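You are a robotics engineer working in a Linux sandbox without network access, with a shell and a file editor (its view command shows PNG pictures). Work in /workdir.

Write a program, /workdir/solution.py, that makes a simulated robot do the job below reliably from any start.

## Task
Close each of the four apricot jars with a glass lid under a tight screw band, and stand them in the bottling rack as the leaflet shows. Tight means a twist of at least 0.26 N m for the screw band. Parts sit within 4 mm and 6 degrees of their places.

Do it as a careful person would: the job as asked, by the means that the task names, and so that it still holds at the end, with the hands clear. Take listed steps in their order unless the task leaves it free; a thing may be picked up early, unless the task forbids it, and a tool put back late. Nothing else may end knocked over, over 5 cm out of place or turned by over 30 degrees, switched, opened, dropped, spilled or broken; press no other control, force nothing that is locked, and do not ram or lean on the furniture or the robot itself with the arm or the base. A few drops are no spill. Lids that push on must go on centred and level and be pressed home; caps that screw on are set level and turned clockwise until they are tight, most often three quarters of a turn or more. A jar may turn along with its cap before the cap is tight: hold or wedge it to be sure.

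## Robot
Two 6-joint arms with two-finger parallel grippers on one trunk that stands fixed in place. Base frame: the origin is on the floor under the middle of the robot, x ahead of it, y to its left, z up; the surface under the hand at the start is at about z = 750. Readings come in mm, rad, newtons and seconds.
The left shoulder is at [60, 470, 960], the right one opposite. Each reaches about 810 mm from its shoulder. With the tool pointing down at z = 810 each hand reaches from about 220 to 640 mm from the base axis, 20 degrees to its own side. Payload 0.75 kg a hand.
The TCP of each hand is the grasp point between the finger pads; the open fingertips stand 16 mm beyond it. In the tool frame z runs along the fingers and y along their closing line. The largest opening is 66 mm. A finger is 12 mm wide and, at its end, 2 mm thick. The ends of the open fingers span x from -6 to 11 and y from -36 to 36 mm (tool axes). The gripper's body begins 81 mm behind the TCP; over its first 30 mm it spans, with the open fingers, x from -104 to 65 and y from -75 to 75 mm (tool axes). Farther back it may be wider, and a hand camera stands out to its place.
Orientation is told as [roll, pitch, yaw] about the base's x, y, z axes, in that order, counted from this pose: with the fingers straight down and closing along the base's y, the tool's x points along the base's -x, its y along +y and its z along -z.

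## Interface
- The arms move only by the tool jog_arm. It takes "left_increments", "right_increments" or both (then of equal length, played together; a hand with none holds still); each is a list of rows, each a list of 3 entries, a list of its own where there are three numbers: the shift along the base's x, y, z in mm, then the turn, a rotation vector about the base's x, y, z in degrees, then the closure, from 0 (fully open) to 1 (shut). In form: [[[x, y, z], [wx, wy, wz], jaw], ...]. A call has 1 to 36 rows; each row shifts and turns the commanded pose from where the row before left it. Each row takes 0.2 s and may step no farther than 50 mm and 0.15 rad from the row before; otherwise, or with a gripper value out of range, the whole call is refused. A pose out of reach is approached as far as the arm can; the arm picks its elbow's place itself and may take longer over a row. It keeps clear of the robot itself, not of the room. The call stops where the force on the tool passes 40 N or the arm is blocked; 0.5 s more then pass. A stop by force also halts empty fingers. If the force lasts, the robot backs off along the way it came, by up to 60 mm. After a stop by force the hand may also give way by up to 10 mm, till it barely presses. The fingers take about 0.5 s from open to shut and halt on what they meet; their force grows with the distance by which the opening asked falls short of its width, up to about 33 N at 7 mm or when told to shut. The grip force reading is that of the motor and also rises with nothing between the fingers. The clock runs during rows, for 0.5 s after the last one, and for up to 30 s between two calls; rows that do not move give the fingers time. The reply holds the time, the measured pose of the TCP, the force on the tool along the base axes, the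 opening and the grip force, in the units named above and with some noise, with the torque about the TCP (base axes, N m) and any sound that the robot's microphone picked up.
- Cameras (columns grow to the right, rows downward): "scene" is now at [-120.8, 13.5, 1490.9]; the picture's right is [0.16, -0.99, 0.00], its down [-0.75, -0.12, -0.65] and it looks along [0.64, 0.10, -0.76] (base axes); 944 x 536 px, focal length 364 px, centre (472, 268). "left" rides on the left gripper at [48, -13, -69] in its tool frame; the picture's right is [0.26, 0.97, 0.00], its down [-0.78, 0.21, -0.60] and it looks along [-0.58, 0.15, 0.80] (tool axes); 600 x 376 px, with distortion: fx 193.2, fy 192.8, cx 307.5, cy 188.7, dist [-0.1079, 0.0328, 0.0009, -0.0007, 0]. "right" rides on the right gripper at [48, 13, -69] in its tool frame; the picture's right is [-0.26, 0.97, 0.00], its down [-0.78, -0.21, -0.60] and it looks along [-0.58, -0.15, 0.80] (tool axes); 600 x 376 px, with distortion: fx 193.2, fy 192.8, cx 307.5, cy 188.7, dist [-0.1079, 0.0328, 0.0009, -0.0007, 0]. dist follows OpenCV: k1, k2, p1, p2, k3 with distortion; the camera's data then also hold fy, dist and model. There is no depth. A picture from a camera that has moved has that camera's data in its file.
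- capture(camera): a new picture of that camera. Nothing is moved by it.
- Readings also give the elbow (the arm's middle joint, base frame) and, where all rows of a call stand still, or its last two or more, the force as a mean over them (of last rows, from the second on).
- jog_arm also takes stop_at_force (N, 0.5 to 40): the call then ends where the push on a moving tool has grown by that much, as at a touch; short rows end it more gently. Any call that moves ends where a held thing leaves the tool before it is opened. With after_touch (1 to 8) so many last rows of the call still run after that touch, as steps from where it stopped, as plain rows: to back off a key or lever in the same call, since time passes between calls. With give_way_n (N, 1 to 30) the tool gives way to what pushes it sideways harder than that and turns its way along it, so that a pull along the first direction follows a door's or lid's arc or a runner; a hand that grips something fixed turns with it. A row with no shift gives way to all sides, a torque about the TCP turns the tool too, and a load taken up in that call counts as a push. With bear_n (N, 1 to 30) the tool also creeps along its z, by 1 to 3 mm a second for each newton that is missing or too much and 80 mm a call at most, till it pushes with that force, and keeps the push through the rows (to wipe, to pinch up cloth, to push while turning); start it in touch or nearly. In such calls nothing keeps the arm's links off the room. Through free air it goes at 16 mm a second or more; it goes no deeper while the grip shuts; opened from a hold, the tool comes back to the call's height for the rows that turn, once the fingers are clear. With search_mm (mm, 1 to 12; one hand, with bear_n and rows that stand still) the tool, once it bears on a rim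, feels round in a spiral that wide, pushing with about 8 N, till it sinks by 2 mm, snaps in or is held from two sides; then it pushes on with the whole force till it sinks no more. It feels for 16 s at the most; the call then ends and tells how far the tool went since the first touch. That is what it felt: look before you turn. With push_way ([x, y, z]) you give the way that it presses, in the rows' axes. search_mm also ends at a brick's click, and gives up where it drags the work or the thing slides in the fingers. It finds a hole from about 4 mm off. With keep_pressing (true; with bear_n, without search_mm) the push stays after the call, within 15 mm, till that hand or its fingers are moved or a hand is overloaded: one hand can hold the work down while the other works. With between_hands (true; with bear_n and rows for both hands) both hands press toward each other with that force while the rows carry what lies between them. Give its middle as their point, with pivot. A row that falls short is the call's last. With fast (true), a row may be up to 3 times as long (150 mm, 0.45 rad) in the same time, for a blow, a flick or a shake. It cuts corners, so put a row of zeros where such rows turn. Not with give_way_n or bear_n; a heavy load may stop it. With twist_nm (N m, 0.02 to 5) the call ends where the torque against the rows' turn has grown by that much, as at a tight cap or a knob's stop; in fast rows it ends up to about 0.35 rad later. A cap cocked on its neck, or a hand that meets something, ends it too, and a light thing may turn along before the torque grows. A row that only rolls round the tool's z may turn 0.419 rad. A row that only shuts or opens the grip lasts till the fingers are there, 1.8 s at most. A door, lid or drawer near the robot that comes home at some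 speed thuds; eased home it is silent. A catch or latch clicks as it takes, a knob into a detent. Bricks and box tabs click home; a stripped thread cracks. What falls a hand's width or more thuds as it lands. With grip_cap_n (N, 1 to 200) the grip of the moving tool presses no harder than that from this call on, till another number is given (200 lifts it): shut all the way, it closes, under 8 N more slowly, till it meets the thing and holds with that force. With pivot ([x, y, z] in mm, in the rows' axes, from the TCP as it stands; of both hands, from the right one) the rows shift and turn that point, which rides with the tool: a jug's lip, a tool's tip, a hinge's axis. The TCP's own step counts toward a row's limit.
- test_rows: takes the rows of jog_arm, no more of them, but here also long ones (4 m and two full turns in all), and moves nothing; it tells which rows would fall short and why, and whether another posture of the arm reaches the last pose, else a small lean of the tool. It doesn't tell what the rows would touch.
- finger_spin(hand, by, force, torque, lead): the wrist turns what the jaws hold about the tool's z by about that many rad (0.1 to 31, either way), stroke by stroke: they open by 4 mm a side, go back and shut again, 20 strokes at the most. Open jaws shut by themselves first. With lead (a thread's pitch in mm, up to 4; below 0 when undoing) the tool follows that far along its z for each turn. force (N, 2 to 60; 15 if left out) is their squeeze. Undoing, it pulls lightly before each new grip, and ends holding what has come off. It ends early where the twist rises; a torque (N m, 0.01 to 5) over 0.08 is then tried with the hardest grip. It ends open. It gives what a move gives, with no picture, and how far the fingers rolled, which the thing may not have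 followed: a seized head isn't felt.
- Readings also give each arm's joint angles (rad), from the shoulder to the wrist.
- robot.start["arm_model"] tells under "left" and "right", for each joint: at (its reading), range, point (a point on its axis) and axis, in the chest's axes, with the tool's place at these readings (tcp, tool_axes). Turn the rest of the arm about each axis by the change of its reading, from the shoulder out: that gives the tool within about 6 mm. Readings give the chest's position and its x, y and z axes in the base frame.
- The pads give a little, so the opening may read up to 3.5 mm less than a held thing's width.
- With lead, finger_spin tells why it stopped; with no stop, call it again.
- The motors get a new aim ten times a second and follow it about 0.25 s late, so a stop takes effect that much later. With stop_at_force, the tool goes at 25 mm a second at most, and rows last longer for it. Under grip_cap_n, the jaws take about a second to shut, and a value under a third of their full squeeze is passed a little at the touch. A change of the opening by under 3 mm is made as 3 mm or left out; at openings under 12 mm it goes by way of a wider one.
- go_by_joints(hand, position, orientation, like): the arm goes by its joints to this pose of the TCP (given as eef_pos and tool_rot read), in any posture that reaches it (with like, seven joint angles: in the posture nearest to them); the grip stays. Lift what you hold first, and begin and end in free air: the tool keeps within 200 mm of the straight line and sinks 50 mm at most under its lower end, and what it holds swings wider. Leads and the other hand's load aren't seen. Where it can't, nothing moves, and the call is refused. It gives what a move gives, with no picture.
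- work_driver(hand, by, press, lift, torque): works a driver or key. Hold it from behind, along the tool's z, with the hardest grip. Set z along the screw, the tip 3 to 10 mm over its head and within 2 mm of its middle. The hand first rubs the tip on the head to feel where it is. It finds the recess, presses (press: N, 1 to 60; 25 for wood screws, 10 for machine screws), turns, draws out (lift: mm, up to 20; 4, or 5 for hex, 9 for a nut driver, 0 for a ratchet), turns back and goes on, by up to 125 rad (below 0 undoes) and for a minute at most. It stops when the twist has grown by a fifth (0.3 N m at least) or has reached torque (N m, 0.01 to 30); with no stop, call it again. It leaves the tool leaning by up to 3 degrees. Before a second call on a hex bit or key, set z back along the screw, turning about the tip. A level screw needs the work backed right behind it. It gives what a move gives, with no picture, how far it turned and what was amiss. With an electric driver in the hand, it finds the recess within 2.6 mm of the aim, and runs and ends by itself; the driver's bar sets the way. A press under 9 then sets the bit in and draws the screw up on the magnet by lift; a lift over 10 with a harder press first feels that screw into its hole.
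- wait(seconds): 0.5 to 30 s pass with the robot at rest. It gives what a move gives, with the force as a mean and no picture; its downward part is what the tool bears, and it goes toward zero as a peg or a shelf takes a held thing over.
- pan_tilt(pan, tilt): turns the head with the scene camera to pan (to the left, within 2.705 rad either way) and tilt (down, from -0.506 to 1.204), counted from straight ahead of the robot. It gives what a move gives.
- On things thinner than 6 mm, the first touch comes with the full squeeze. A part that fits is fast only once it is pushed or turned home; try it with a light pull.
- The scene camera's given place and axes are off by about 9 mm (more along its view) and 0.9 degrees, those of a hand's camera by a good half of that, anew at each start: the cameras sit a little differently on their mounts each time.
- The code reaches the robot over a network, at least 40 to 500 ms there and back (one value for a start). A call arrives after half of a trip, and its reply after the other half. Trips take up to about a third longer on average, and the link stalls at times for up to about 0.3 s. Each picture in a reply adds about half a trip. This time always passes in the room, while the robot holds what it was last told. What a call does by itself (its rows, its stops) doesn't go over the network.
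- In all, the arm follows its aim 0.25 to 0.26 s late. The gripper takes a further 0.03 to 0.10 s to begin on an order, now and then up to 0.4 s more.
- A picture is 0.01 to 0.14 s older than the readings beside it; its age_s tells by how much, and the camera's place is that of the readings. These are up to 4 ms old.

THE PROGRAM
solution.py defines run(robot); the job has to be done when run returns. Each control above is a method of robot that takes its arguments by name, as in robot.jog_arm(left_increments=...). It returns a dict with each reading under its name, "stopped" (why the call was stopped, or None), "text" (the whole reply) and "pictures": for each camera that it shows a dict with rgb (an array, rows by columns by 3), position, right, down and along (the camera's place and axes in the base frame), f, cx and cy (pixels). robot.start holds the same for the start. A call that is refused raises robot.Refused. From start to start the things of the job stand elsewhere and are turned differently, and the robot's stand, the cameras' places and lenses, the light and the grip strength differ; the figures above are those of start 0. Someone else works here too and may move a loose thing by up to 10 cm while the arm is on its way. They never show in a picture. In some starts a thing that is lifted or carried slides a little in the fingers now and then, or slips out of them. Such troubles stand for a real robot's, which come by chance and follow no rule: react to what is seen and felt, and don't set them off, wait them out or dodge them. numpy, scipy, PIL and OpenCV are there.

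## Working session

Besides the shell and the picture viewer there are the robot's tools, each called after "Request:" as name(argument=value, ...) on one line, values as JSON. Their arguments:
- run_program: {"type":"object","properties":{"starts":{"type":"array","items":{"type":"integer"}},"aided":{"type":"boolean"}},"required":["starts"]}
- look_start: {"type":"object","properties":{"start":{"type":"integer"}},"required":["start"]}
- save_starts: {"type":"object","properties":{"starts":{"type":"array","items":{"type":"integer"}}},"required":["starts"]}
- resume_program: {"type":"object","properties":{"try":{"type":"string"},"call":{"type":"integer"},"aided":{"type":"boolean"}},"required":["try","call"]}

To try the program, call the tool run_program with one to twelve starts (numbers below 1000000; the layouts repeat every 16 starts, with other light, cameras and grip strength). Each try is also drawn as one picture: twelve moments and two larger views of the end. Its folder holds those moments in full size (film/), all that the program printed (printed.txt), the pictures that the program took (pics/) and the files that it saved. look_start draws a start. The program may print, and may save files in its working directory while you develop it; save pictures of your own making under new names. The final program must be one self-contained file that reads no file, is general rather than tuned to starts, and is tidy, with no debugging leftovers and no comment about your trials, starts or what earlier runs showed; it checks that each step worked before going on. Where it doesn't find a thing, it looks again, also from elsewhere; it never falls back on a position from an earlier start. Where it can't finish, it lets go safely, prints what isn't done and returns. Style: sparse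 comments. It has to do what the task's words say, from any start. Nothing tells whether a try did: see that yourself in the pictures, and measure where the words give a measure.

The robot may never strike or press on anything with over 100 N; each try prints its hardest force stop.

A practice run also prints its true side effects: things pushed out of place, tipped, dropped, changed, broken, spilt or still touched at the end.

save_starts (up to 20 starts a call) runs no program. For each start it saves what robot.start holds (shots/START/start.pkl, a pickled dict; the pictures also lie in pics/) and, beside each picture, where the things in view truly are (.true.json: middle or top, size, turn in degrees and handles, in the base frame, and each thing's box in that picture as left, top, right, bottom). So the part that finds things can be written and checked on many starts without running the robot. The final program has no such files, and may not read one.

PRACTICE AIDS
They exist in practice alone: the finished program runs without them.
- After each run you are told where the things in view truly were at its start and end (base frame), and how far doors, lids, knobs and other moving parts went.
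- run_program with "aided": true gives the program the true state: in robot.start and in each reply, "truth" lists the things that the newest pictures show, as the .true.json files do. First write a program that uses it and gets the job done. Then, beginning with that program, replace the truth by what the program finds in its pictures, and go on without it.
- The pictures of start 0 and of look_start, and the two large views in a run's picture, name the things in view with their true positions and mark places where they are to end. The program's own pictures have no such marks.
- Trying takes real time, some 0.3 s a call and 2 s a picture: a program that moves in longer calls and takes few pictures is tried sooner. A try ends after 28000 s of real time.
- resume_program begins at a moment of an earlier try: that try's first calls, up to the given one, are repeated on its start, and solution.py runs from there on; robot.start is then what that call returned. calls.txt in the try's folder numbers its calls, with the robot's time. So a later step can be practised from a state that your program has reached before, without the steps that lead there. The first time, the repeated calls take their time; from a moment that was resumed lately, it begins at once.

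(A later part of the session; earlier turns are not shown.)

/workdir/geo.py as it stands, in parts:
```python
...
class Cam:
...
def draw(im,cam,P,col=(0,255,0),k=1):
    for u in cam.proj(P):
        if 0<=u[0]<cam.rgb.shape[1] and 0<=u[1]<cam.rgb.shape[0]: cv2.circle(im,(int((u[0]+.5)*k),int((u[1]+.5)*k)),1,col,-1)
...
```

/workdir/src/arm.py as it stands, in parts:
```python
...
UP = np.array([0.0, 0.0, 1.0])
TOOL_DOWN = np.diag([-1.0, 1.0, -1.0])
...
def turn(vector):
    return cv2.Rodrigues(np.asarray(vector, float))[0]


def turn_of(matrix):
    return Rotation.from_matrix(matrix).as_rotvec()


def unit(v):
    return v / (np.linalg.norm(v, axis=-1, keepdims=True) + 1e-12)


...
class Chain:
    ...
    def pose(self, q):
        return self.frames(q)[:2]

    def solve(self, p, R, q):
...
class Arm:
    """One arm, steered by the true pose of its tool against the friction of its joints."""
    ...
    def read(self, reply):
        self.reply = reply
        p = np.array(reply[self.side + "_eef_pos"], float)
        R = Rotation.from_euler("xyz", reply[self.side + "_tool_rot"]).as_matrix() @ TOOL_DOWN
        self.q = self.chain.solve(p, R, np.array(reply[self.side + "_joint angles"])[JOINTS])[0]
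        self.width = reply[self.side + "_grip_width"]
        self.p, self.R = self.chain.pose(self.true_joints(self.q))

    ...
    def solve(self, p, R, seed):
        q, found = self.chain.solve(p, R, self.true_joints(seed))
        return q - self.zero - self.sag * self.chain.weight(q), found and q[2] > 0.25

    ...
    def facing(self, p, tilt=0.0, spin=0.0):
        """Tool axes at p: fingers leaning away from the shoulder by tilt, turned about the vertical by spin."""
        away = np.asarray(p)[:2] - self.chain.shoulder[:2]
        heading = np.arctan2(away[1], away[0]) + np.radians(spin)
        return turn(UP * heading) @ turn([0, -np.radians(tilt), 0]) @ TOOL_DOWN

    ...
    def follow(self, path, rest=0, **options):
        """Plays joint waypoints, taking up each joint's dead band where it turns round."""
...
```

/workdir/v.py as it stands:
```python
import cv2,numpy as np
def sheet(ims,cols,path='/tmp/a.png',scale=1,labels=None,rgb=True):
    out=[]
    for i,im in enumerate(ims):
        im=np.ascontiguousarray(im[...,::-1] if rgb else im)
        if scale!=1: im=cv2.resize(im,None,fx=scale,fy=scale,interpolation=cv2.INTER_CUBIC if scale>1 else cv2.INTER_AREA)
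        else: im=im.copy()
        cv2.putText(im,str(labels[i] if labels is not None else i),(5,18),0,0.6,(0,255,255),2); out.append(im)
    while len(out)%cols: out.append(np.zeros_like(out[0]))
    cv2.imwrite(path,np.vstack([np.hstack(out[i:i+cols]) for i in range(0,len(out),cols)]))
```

View /tmp/a.png

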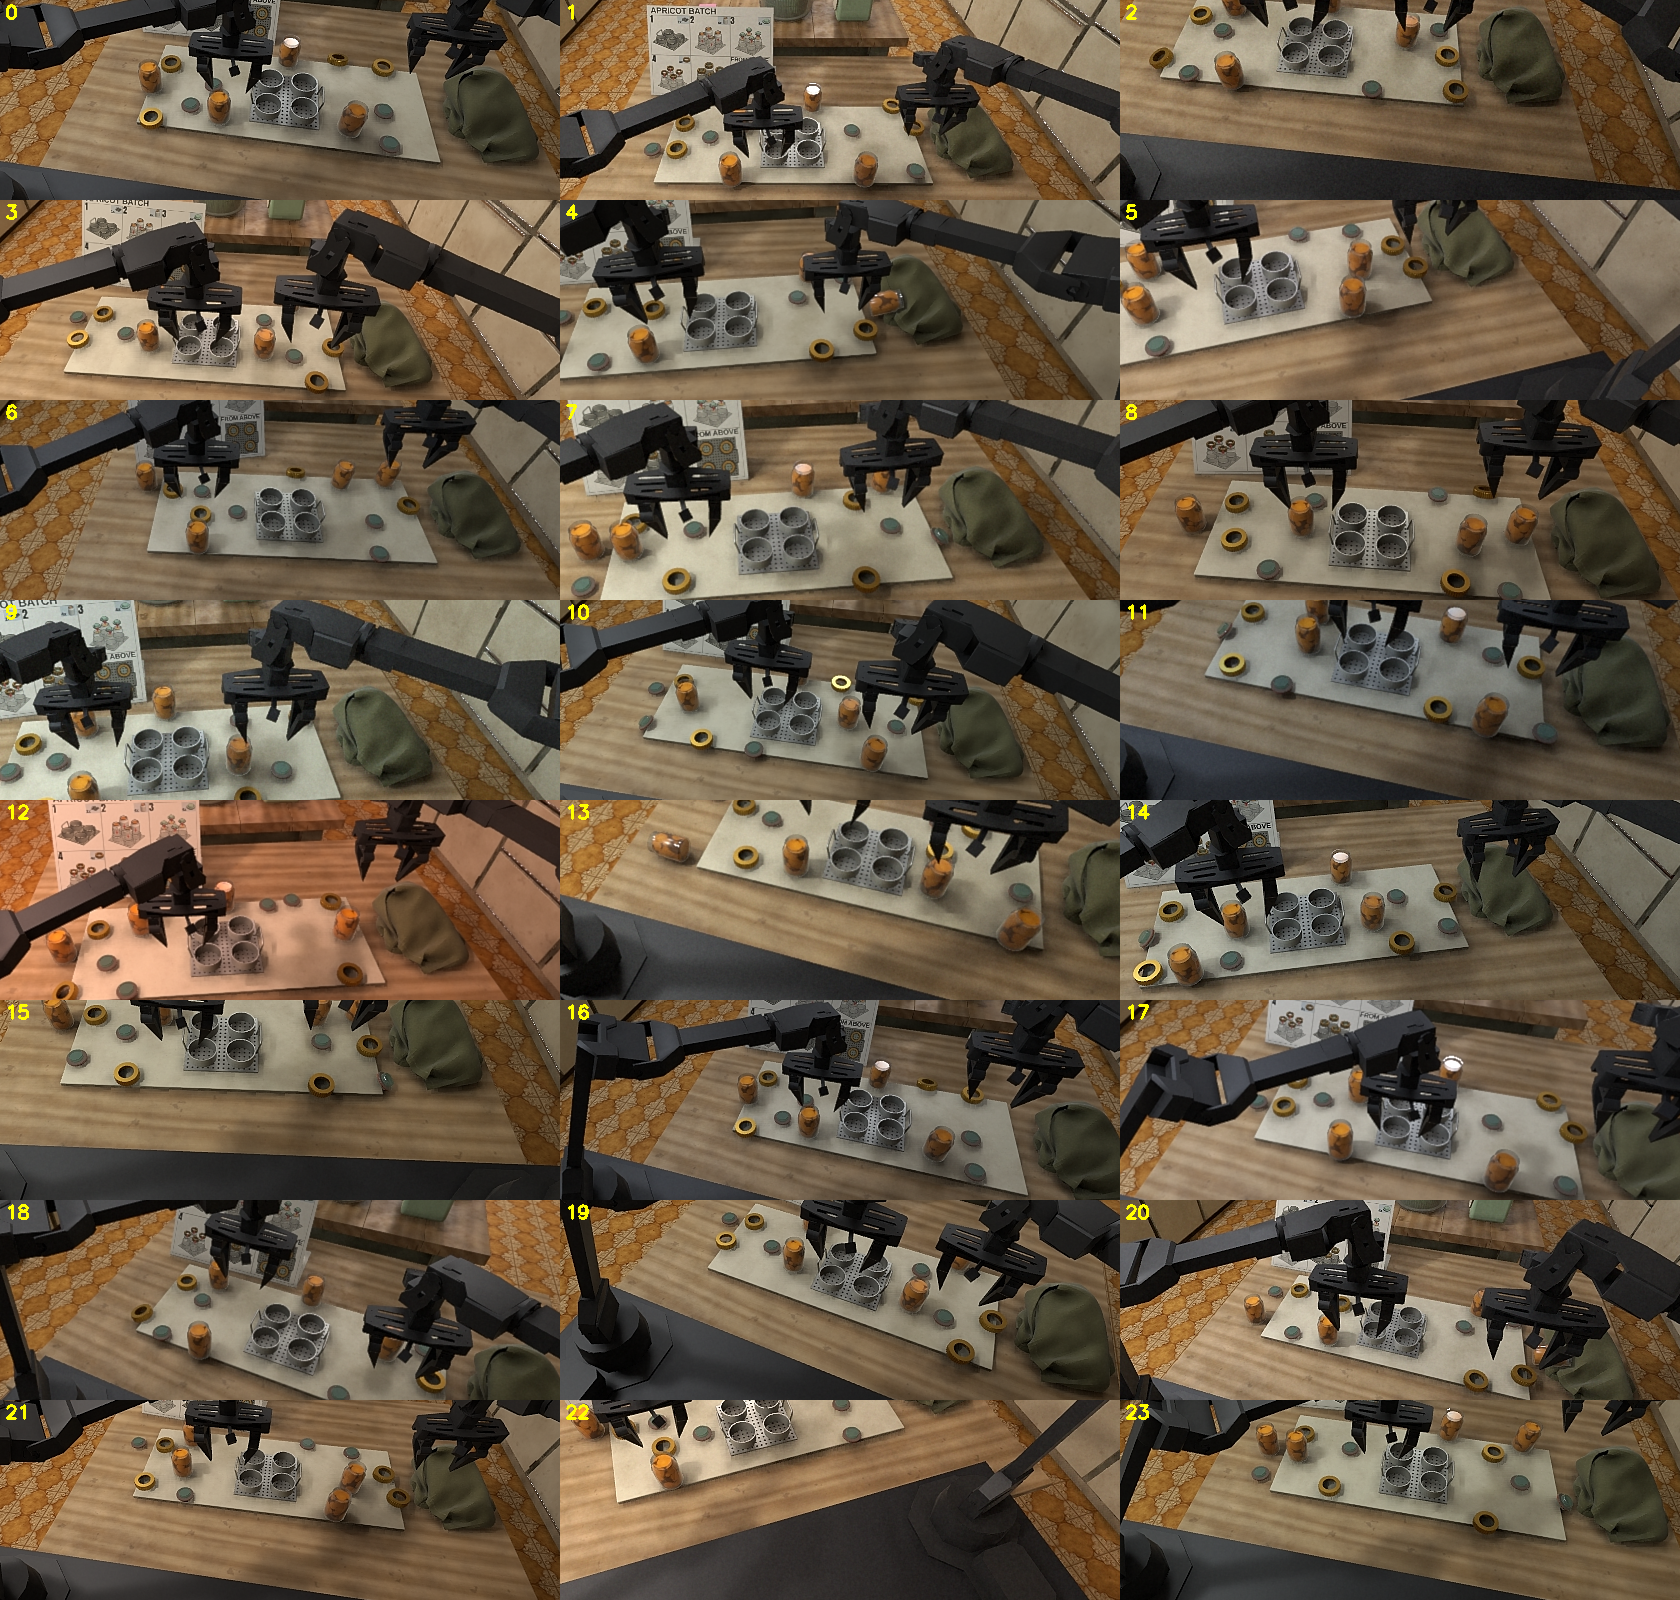

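View /tmp/b.png

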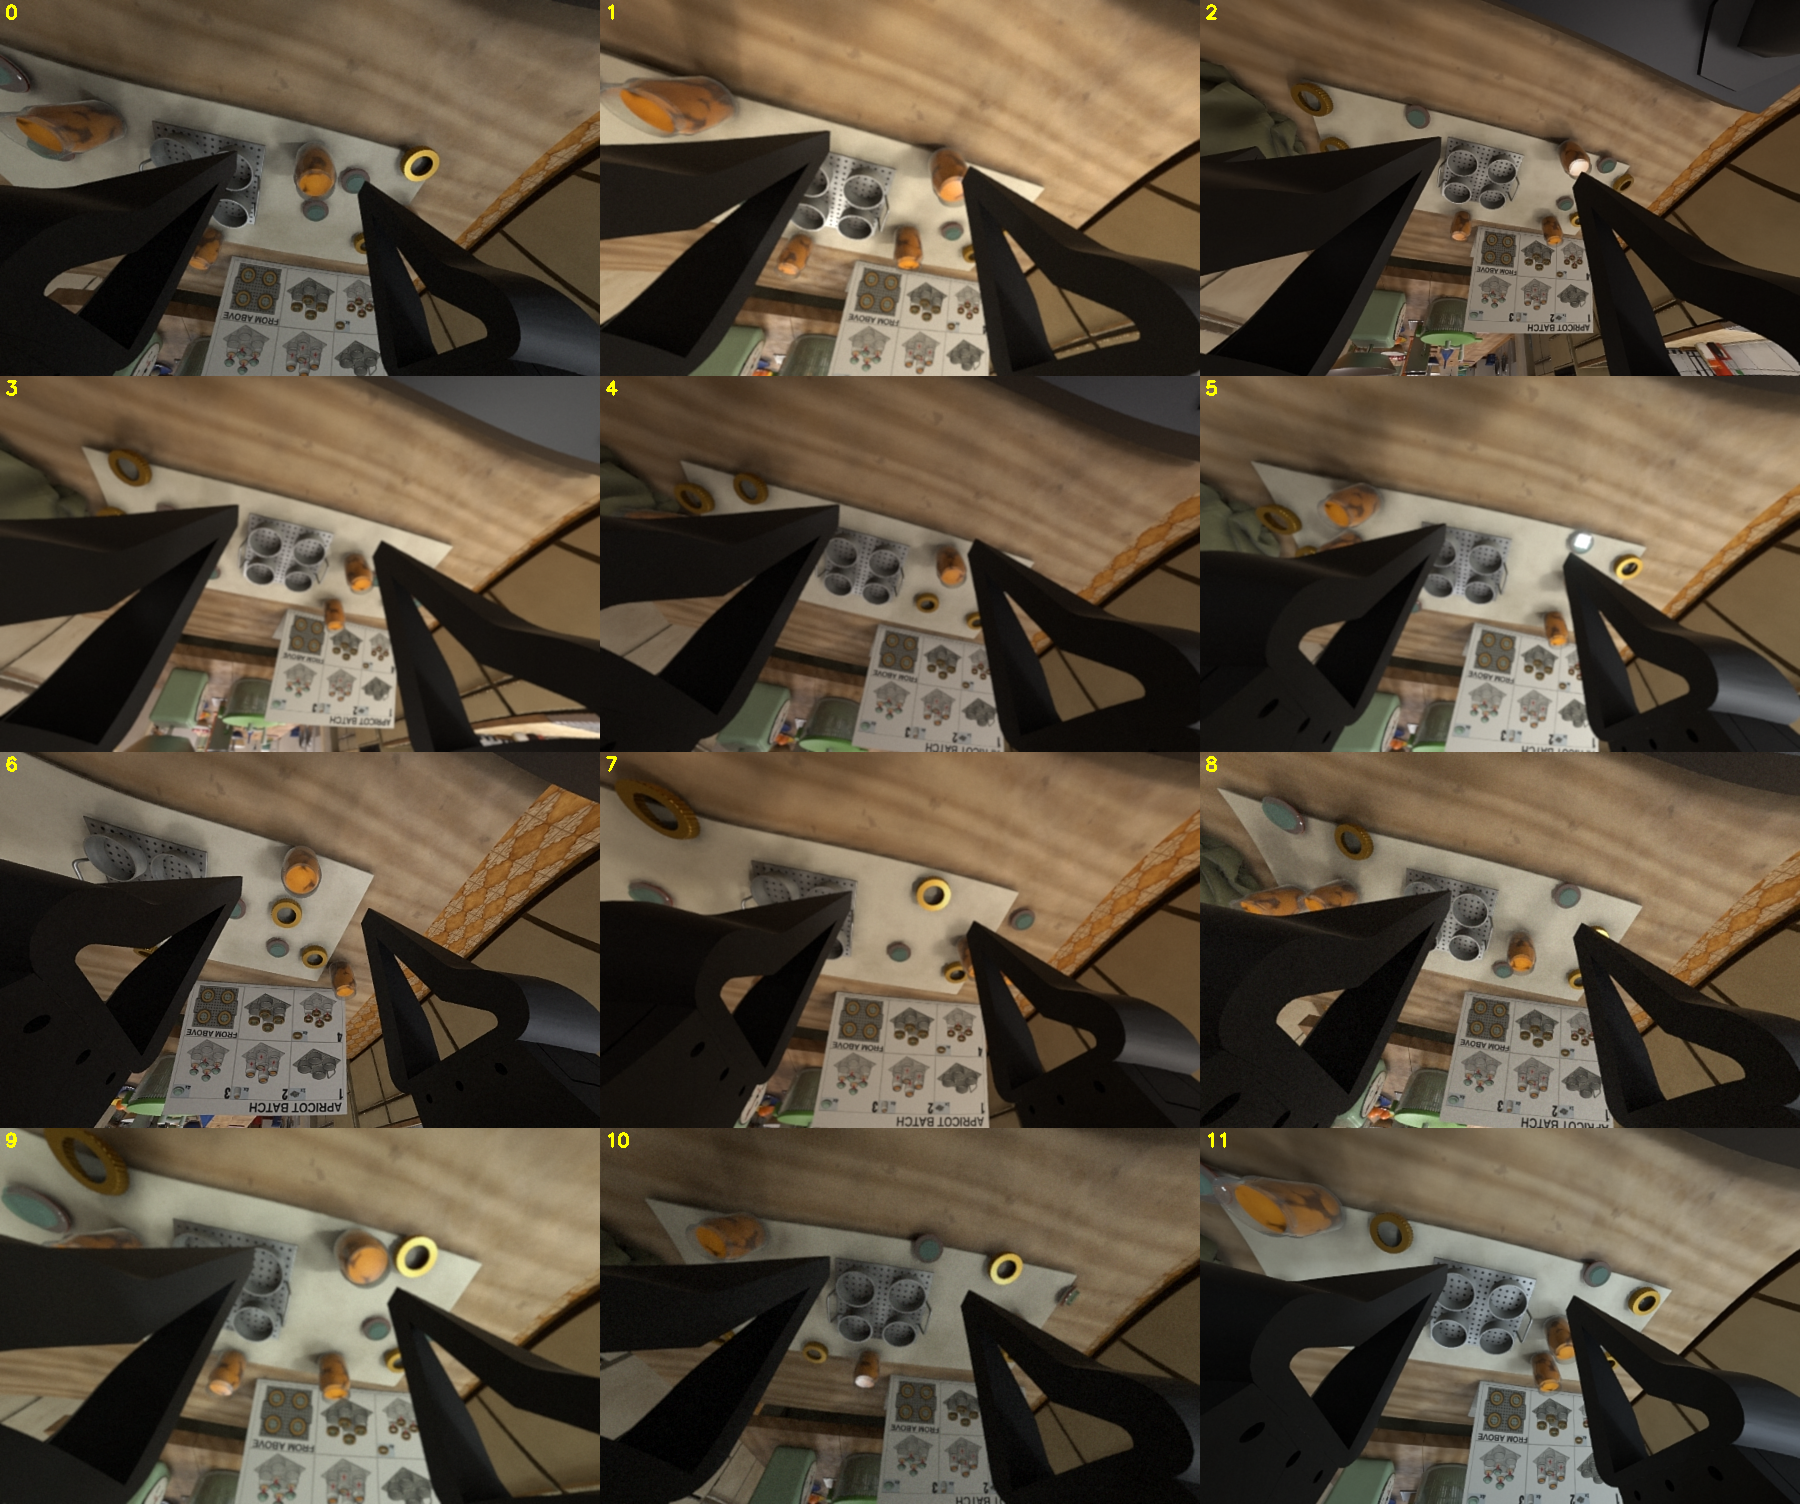

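```bash
cd /workdir; cat > lay.py <<'EOF'
import json,numpy as np
def things(s):
    th={}
    for k in (s%16,s%16+16):
      for c in ['scene','left','right']:
        for t in json.load(open(f'shots/{k}/pics/000_{c}.true.json'))['things']:
            if not any(u['name']==t['name'] and np.linalg.norm(np.array(u['centre'])-t['centre'])<30 for u in th.values()): th[len(th)]=t
    return list(th.values())
if __name__=='__main__':
  for s in range(16):
    T=things(s); B=[t for t in T if 'board' in t['name']][0]['centre']; out='%2d B(%d,%d) '%(s,B[0],B[1])
    for n in ('jar','lid','band'):
        l=[t for t in T if t['name'].endswith(n)]
        out+=' %s%d:'%(n,len(l))+','.join('%d%s'%(np.hypot(t['centre'][0]-60,abs(t['centre'][1])-470),'T%d'%t['tilt'] if t.get('tilt',0)>2 else '') for t in l)
    P=np.array([t['centre'][:2] for t in T if t['name'].split()[-1] in('jar','lid','band')]); D=np.linalg.norm(P[:,None]-P,axis=2)+np.eye(len(P))*999
    print(out,' mind %d'%D.min(),' toSt %d'%np.linalg.norm(P-[320,0],axis=1).min())
EOF
python3 lay.py; ls runs/003_start0/pics/*.png runs/008_start0/pics/*.png | tr '\n' ' '; python3 -c "
from v import *
import glob
f=sorted(glob.glob('runs/003_start0/pics/*.png'))+sorted(glob.glob('runs/008_start0/pics/*.png'))
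f=[x for x in f if 'scene' not in x]; sheet([cv2.imread(x) for x in f],5,rgb=False,scale=0.6,labels=[x[5:8]+x[20:] for x in f])"
```

```text
 0 B(520,-60)  jar4:463,720,511,449 lid4:568,372,476,468 band4:557,675T19,377,619  mind 80  toSt 145
 1 B(570,-10)  jar4:641,762,490,463 lid4:482,414,566,610 band4:589,562,488,664  mind 77  toSt 188
 2 B(520,140)  jar4:564,625,349,694 lid4:325,614,478,563 band4:520,430,367T18,527  mind 85  toSt 67
 3 B(520,90)  jar4:614,680,469,576 lid4:513,511,469,665 band4:522,417,414,485  mind 82  toSt 170
 4 B(570,90)  jar4:431,714,455,518T73 lid4:556,662,404,661 band4:572,493,583,472  mind 86  toSt 186
 5 B(570,-10)  jar4:649,470,526,535 lid4:583,657,460,730 band4:589,558,431,468  mind 89  toSt 233
 6 B(520,-160)  jar4:594,597,512,596 lid4:647,437,634,336 band4:600,674T20,578,495  mind 85  toSt 107
 7 B(520,-60)  jar4:485,617,472,691 lid4:598,424T30,380,481 band4:557,590,468,391  mind 78  toSt 179
 8 B(520,-10)  jar4:458,500,557,493 lid4:641,363,426,664 band4:541,640T24,440,435  mind 89  toSt 200
 9 B(520,40)  jar4:607,739,433,542 lid4:494,646,447,465 band4:529,579,374,467  mind 82  toSt 139
10 B(520,90)  jar4:448,600,715,468 lid4:492,523,354T33,444 band4:522,609,365,726  mind 84  toSt 156
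11 B(520,90)  jar4:586,688,497,446 lid4:447T40,378,373,596 band4:522,541,352,527  mind 86  toSt 93
12 B(520,-60)  jar4:470,716,609,475 lid4:440,632,473,646 band4:557,590,365T19,354  mind 73  toSt 186
13 B(520,40)  jar4:337T90,375,462,539 lid4:527,471,558,700 band4:529,616,395,664  mind 81  toSt 172
14 B(570,-10)  jar4:432,726,581,553 lid4:500,439,504T37,582 band4:589,540,409,458  mind 89  toSt 214
15 B(520,40)  jar4:585,576,507,602 lid4:502,528,389,367T38 band4:529,428,398,469  mind 81  toSt 199
runs/003_start0/pics/000_left.png runs/003_start0/pics/000_right.png runs/003_start0/pics/000_scene.png runs/003_start0/pics/002_left.png runs/003_start0/pics/004_left.png runs/003_start0/pics/007_left.png runs/003_start0/pics/009_left.png runs/003_start0/pics/013_left.png runs/003_start0/pics/016_left.png runs/003_start0/pics/020_left.png runs/003_start0/pics/025_right.png runs/003_start0/pics/027_right.png runs/003_start0/pics/032_scene.png runs/008_start0/pics/000_left.png runs/008_start0/pics/000_right.png runs/008_start0/pics/000_scene.png runs/008_start0/pics/023_left.png runs/008_start0/pics/026_left.png runs/008_start0/pics/031_left.png runs/008_start0/pics/034_right.png runs/008_start0/pics/036_right.png runs/008_start0/pics/038_right.png runs/008_start0/pics/040_left.png runs/008_start0/pics/043_right.png runs/008_start0/pics/045_right.png runs/008_start0/pics/049_right.png runs/008_start0/pics/050_left.png runs/008_start0/pics/064_left.png runs/008_start0/pics/068_left.png runs/008_start0/pics/074_left.png runs/008_start0/pics/076_right.png runs/008_start0/pics/078_right.png runs/008_start0/pics/080_right.png runs/008_start0/pics/083_right.png runs/008_start0/pics/085_left.png runs/008_start0/pics/087_right.png runs/008_start0/pics/090_right.png runs/008_start0/pics/093_right.png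 runs/008_start0/pics/095_right.png 
```

View /tmp/a.png

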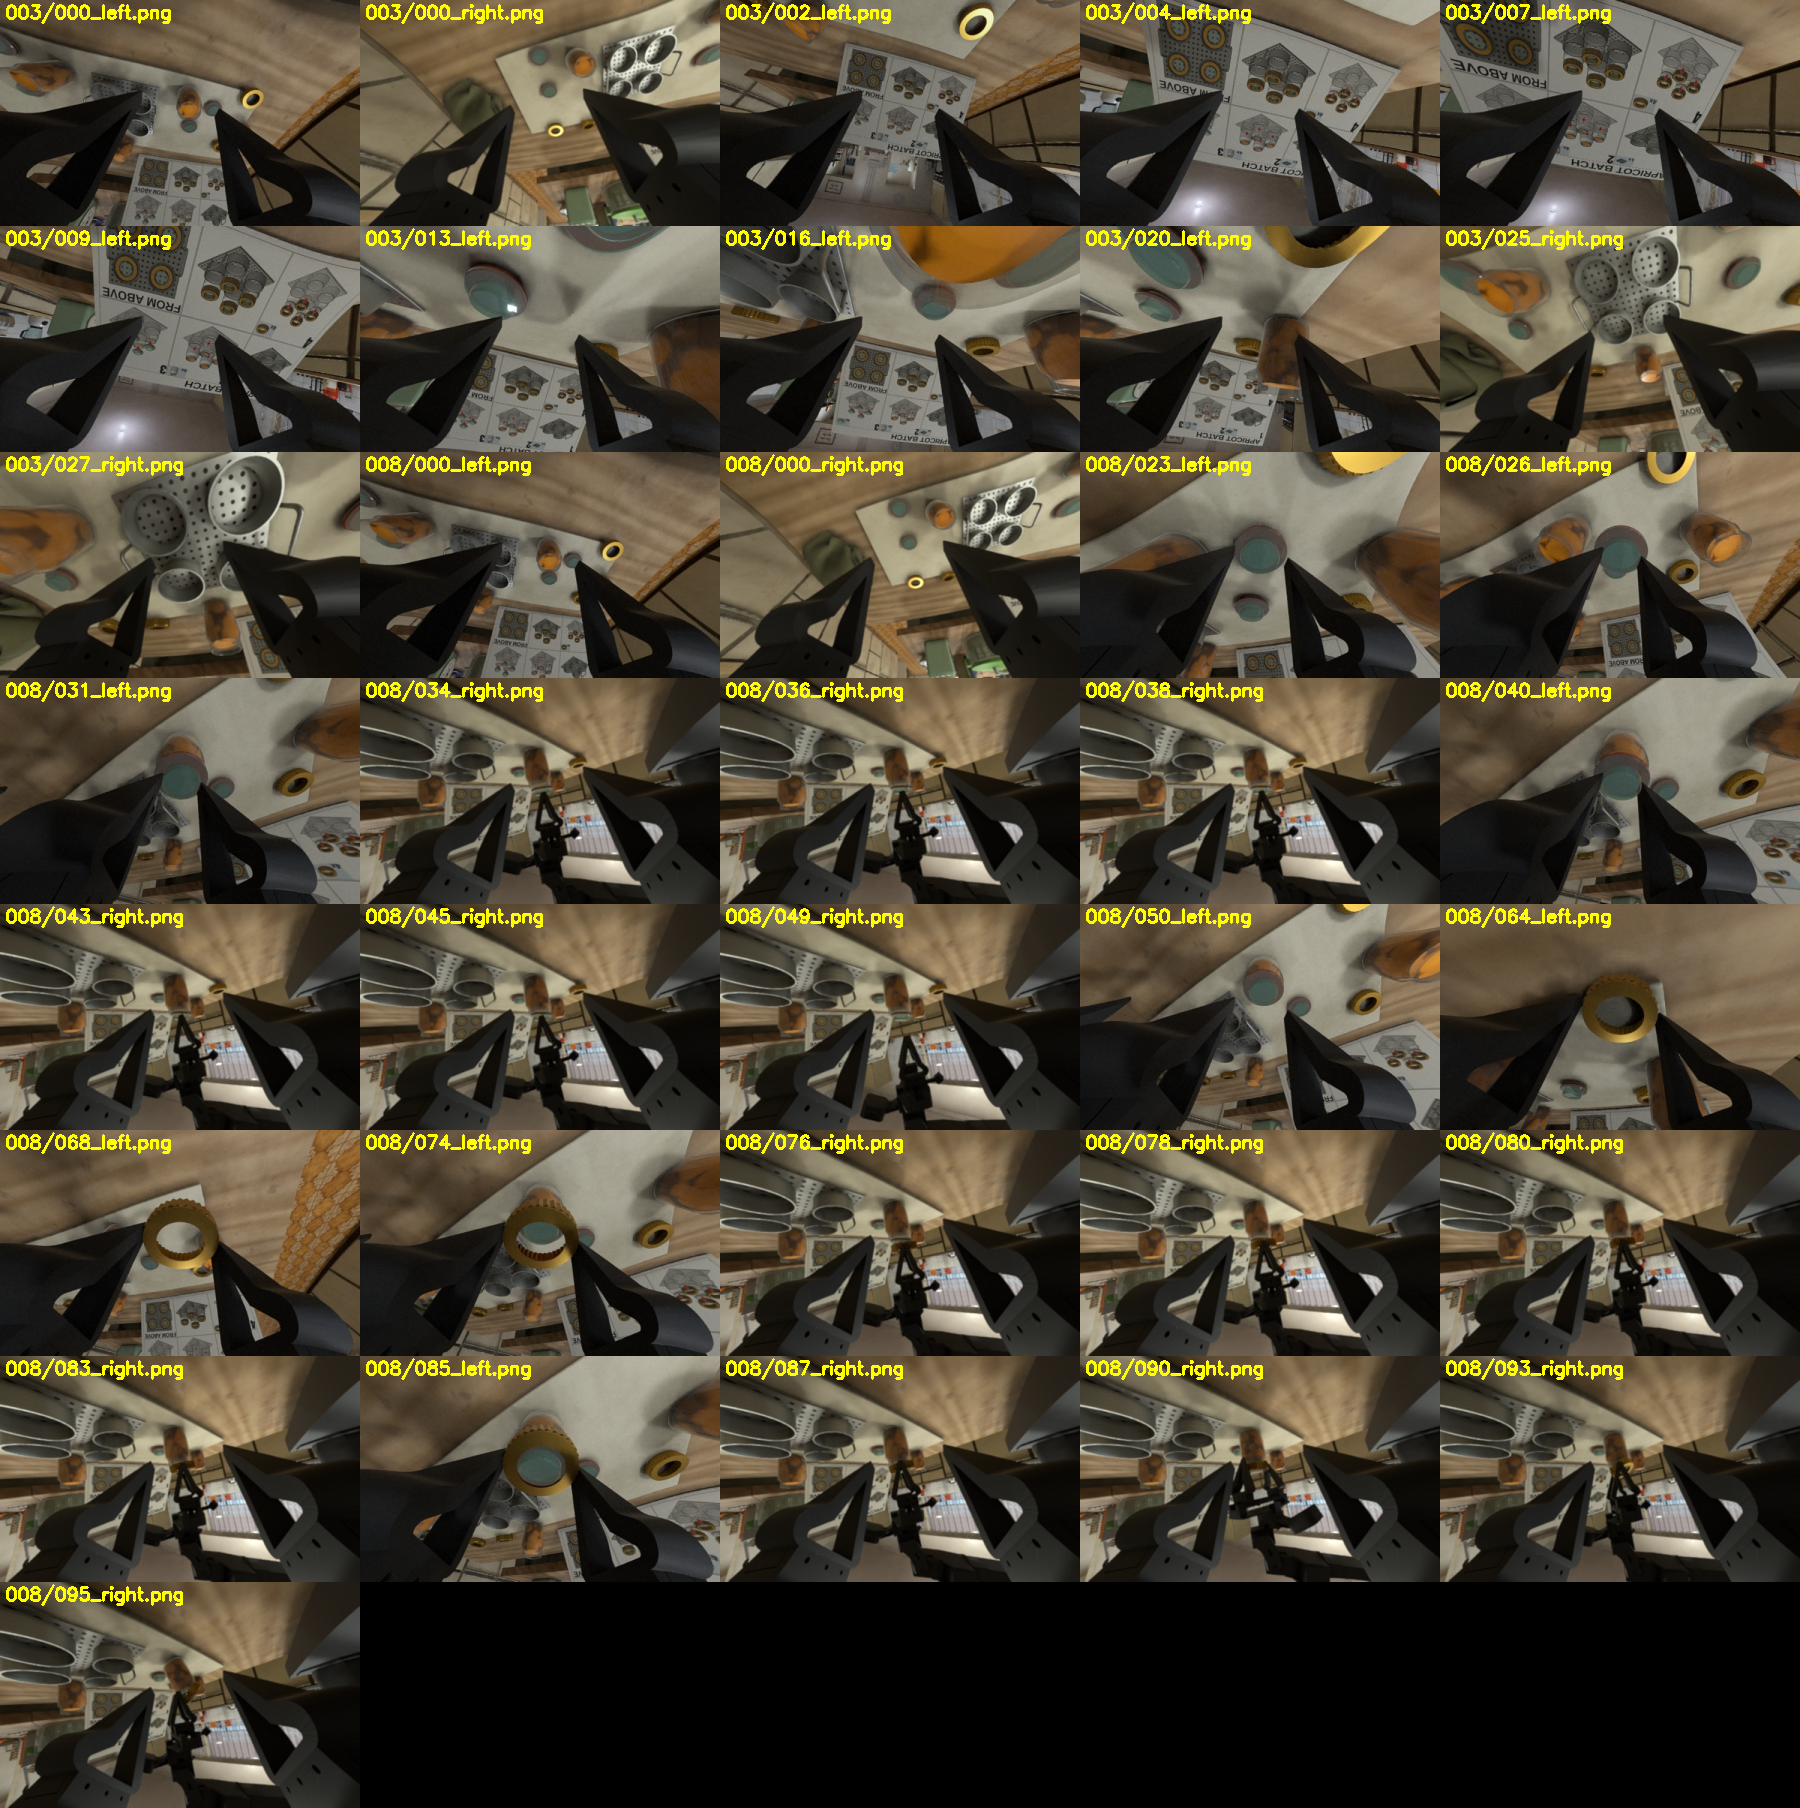

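```bash
cd /workdir; python3 -c "
from v import *
import pickle
from geo import *
ims=[]
for s,side in ((0,'left'),(3,'left'),(9,'right'),(6,'right')):
    d=pickle.load(open(f'shots/{s}/start.pkl','rb')); pic=d['pictures'][side]; c=Cam(pic)
    im=(255*(pic['rgb']/255.)**0.5).astype(np.uint8); k=3
    im=cv2.resize(im,None,fx=k,fy=k,interpolation=cv2.INTER_CUBIC)
    p=np.array(d[side+'_eef_pos']); R=Rot.from_euler('xyz',d[side+'_tool_rot']).as_matrix()@np.diag([-1,1,-1.])
    for sg in(1,-1):
        draw(im,c,p+np.array([[6,35*sg,16],[6,33*sg,16],[-6,33*sg,16],[-6,33*sg,0],[6,33*sg,0]])@R.T,k=k)
    ims.append(im[300:900,450:1350]); print(pic['right'],pic['position'],((c.p-p)@R).round(2))
sheet(ims,2)
a=[cv2.imread('runs/'+f)[y:y+200,x:x+200] for f,x,y in (('008_start0/pics/050_left.png',210,40),('008_start0/pics/023_left.png',200,70),('008_start0/pics/074_left.png',200,70),('008_start0/pics/040_left.png',200,70),('003_start0/pics/025_right.png',0,20),('008_start0/pics/026_left.png',400,50),('011_start0/pics/125_right.png',200,20),('003_start0/pics/013_left.png',130,10))]
sheet(a,4,path='/tmp/b.png',scale=2.3,rgb=False)
"
```

```text
[-0.2544  0.967   0.0144] [ 299.6   59.7 1044.8] [ 47.27 -12.92 -70.32]
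[-0.2561  0.9666  0.0107] [ 230.8   72.  1122.6] [ 47.45 -12.43 -70.1 ]
[ 0.2549  0.9668 -0.013 ] [ 278.6 -125.  1106.3] [ 47.17  13.43 -68.6 ]
[ 0.2547  0.9671 -0.0032] [ 361.  -332.3 1132.1] [ 47.54  11.85 -69.51]
```

View /tmp/a.png

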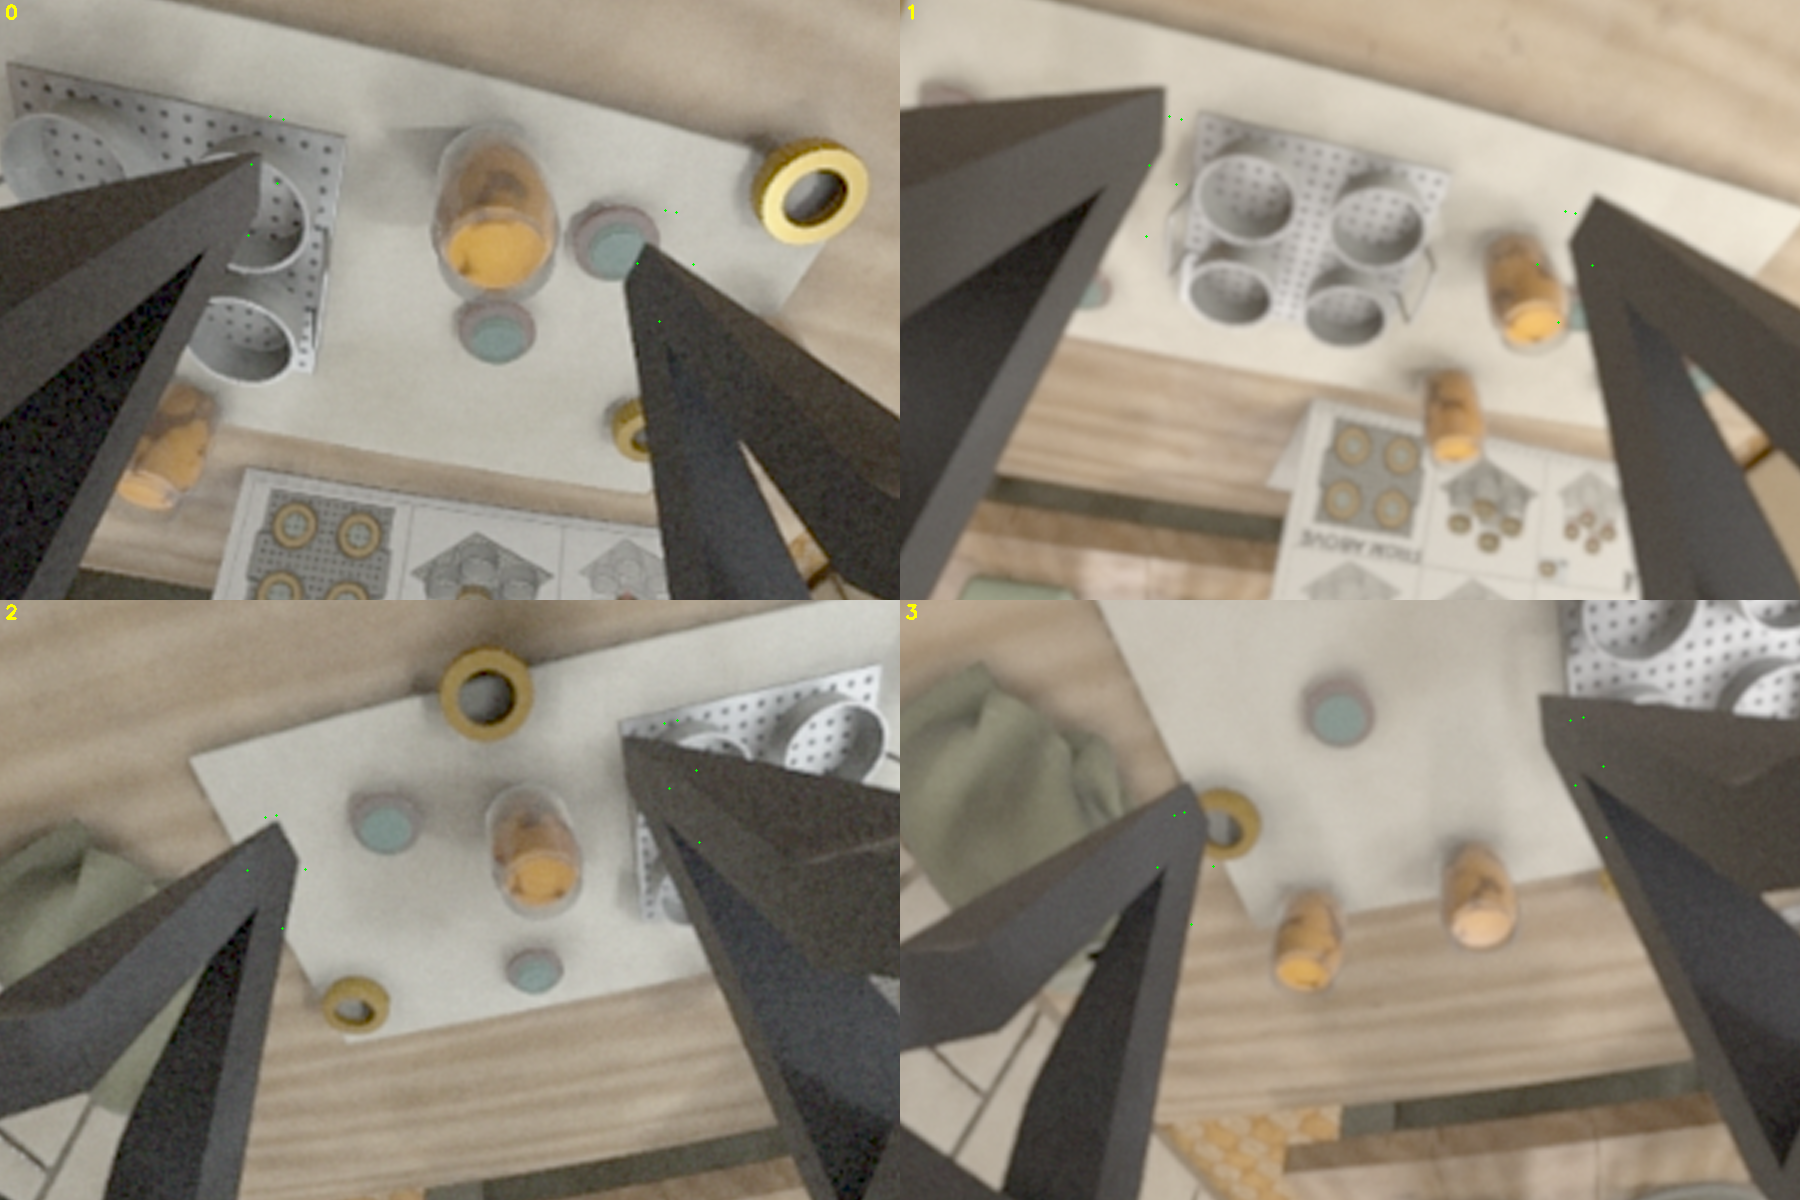

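View /tmp/b.png

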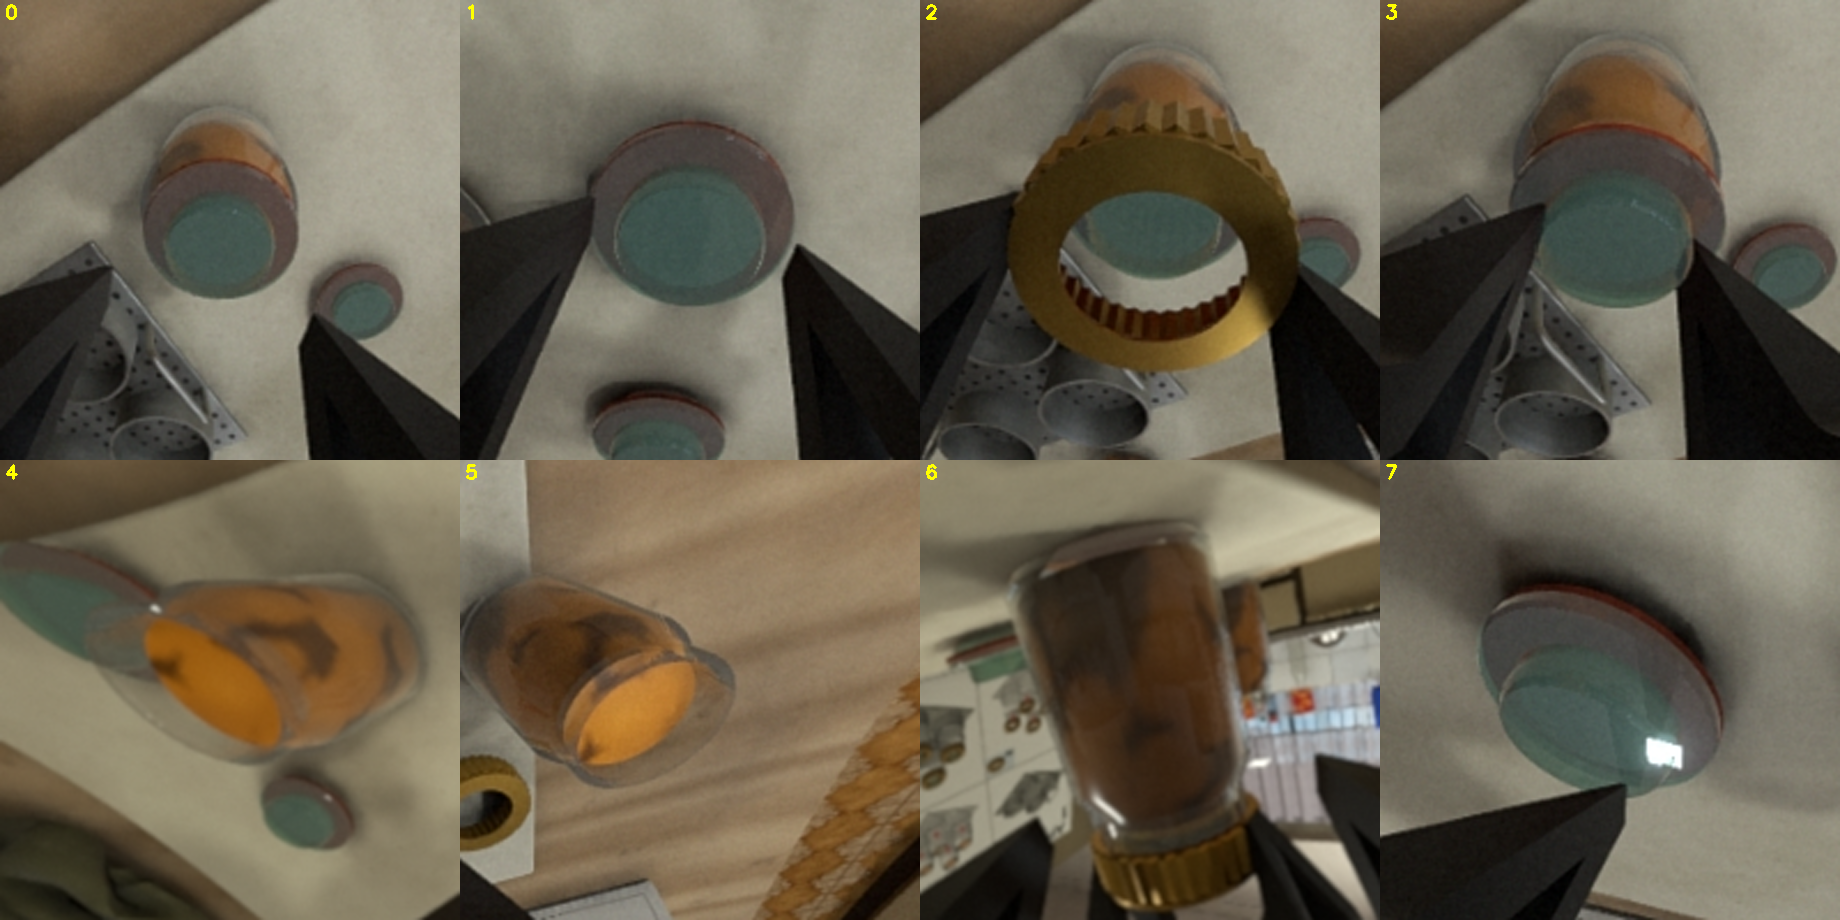

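```bash
cd /workdir; cat > p9.py <<'EOF'
def travel(a,goal,rest=1):
    q=a.q; n=int(np.abs(goal-q).max()/0.05)+2
    qs=[q+(goal-q)*s for s in np.linspace(0,1,n)[1:]]
    path=[]; p0,R0=a.chain.pose(q)
    for i,x in enumerate(qs[:-1]):
        p,R=a.chain.pose(qs[i+1])
        if np.linalg.norm(p-p0)>42 or np.linalg.norm(turn_of(R@R0.T))>0.125: path.append(x); p0,R0=a.chain.pose(x)
    return a.follow(path+[goal],rest=rest)
def posture(a,p,R):
    d=p-a.chain.shoulder; best=None
    for q5 in (1.0,-0.7):
        fx=-R[:,0]+R[:,2]; sp=(np.arctan2(fx[1],fx[0])-np.arctan2(d[1],d[0])+np.pi)%(2*np.pi)-np.pi
        q,ok=a.solve(p,R,np.array([np.arctan2(d[1],d[0]),0.5,1.2,0,q5,np.clip(sp,-2.9,2.9)]))
        if ok and abs(q[3])<1.7 and (best is None or abs(q[3])<abs(best[3])): best=q
    return best
def run(robot):
    arms=[Arm(robot,'left'),Arm(robot,'right')]
    def park(a):
        p=a.chain.shoulder+[250,120*a.sign,40]; travel(a,posture(a,p,a.facing(p)))
    for a in arms: park(a)
    robot.pan_tilt(pan=0,tilt=0.85)
    o=robot.capture(camera='scene'); D=dict(start={k:v for k,v in robot.start.items() if k!='pictures'},scene=o['pictures']['scene'],truth=o['truth'],views=[])
    B=np.array([t for t in o['truth'] if 'board' in t['name']][0]['centre'],float)+[0,0,6]; Rk=B+[-15,0,0]
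    for a in arms:
        s=a.sign; C=B+[-110,300*s,0]; F=B+[100,300*s,0]; N=B+[-150,60*s,0]
        poses=[]
        for T,tilt,spin,z in ((C,0,0,920),(F,20,0,910),(C,15,-70,930),(Rk,0,0,1010),(Rk,30,0,905),(Rk,25,-70,930),(N,0,-130,920),(Rk,25,70,930),(N,0,135,910),(Rk,48,20,900)):
            R=a.facing(T,tilt,spin*s); d=R@np.array([-.28,.07*s,.96]); m=R@np.array([48,-13*s,-69.])
            p=T-m+d*(z-T[2]+m[2])/d[2]
            for k in range(20):
                q=posture(a,p,R)
                if q is not None: poses.append(q); break
                p[:2]-=20*unit((p-a.chain.shoulder)[:2])
        for p,tilt,head in (((300,50*s,900),65,-50),((290,60*s,835),60,-45),((290,40*s,805),15,0),((285,280*s,805),5,-10),((290,250*s,920),10,-30)):
            p=np.array(p,float); R=turn(UP*np.radians(head*s))@turn([0,-np.radians(tilt),0])@TOOL_DOWN
            q=posture(a,p,R)
            if q is not None: poses.append(q)
            else: print('no',p)
        for q in poses:
            ok=travel(a,q); pic=robot.capture(camera=a.side)['pictures'][a.side]
            D['views'].append(dict(side=a.side,q=a.q.copy(),width=a.width,pic=pic,goal=q,p=a.p,R=a.R,reply={k:v for k,v in a.reply.items() if k!='truth'}))
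            if not ok or np.abs(a.q-q).max()>0.06: print(a.side,len(D['views']),ok,np.degrees(q),np.degrees(a.q),a.reply['stopped'])
        park(a)
    pickle.dump(D,open('cal.pkl','wb'))
EOF
cat src/arm.py src/dev.py p9.py > solution.py; cat > /tmp/t.py <<'EOF'
import sys; sys.path.insert(0,'/workdir')
exec(open('/workdir/solution.py').read())
class Rb: start=pickle.load(open('/workdir/shots/0/start.pkl','rb'))
for side in('left','right'):
  a=Arm(Rb,side); print(np.degrees(a.chain.low),np.degrees(a.chain.high))
  for sp in (0,60,-130):
    p=np.array([400,100*a.sign,900.]); q=posture(a,p,a.facing(p,20,sp)); print(None if q is None else np.degrees(q))
EOF
python3 /tmp/t.py
```

```text
[-175. -104.    2. -175. -105. -175.] [175.  70. 178. 175. 126. 175.]
[47.4 21.2 94.5 -0.  44.3 -0. ]
[ 54.6  27.9  83.5 -20.8  62.2  75.9]
[  41.9   44.4   54.3   13.9   95.7 -135.9]
[-175. -104.    2. -175. -105. -175.] [175.  70. 178. 175. 126. 175.]
[47.4 21.2 94.6  0.  44.3 -0.1]
[ 40.2  27.8  83.6  20.8  62.2 -76. ]
None
```

```bash
cd /workdir; sed -i 's/np.array(\[np.arctan2(d\[1\],d\[0\]),0.5,1.2,0,q5,np.clip(sp,-2.9,2.9)\])/np.array([-a.sign*np.arctan2(d[1],d[0]),0.5,1.2,0,q5,a.sign*np.clip(sp,-2.9,2.9)])/' p9.py; cat src/arm.py src/dev.py p9.py > solution.py; python3 /tmp/t.py; python3 -c "
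import pickle; d=pickle.load(open('/workdir/shots/0/start.pkl','rb')); print(d['arm_model'])"
```

```text
[-175. -104.    2. -175. -105. -175.] [175.  70. 178. 175. 126. 175.]
[47.4 21.2 94.5  0.  44.3 -0. ]
[ 54.6  27.9  83.5 -20.8  62.2  75.9]
[  41.9   44.4   54.3   13.9   95.7 -135.9]
[-175. -104.    2. -175. -105. -175.] [175.  70. 178. 175. 126. 175.]
[47.4 21.2 94.6  0.  44.3 -0.1]
[ 40.2  27.8  83.6  20.8  62.2 -76. ]
[ 52.9  44.3  54.4 -13.9  95.7 135.8]
{'left': {'at': [0.94544, 0.4866, 0.0, 1.16169, 0.00052, 1.50727, 0.9437], 'range': [[-3.05433, 3.05433], [-1.81514, 1.22173], [0.0, 0.0], [0.03491, 3.10669], [-3.05433, 3.05433], [-1.8326, 2.19911], [-3.05433, 3.05433]], 'point': [[60.0, 470.0, -48.0], [60.0, 470.0, 0.0], [60.0, 470.0, 0.0], [172.9, 313.6, 237.3], [289.6, 151.9, 221.9], [348.0, 71.1, 214.1], [347.1, 72.2, 109.4]], 'axis': [[0.0, 0.0, -1.0], [0.8108, 0.5854, 0.0], [0.0, 0.0, 0.0], [0.8108, 0.5854, 0.0], [-0.5836, 0.8083, 0.0773], [0.8107, 0.5854, -0.0006], [0.0085, -0.0109, 0.9999]], 'slides': [False, False, False, False, False, False, False], 'tcp': [346.4, 73.3, 14.4], 'tool_axes': [[-1.0, 0.001, 0.0078], [0.0011, 0.9999, 0.0109], [-0.0077, 0.0109, -0.9999]]}, 'right': {'at': [0.4407, 0.09669, 0.0, 1.59366, -0.00052, 1.46241, 0.43808], 'range': [[-3.05433, 3.05433], [-1.81514, 1.22173], [0.0, 0.0], [0.03491, 3.10669], [-3.05433, 3.05433], [-1.8326, 2.19911], [-3.05433, 3.05433]], 'point': [[60.0, -470.0, -48.1], [60.0, -470.0, 0.0], [60.0, -470.0, 0.0], [139.8, -432.4, 292.9], [319.4, -347.6, 269.0], [409.2, -305.3, 257.1], [408.2, -305.8, 152.4]], 'axis': [[0.0, 0.0, 1.0], [-0.4266, 0.9044, 0.0], [0.0, 0.0, 0.0], [-0.4266, 0.9044, 0.0], [0.898, 0.4236, -0.1192], [-0.4267, 0.9044, -0.0006], [-0.0097, -0.0052, -0.9999]], 'slides': [False, False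, False, False, False, False, False], 'tcp': [407.3, -306.3, 57.4], 'tool_axes': [[-1.0, -0.0018, 0.0089], [-0.0019, 1.0, -0.0052], [-0.0089, -0.0052, -0.9999]]}}
```

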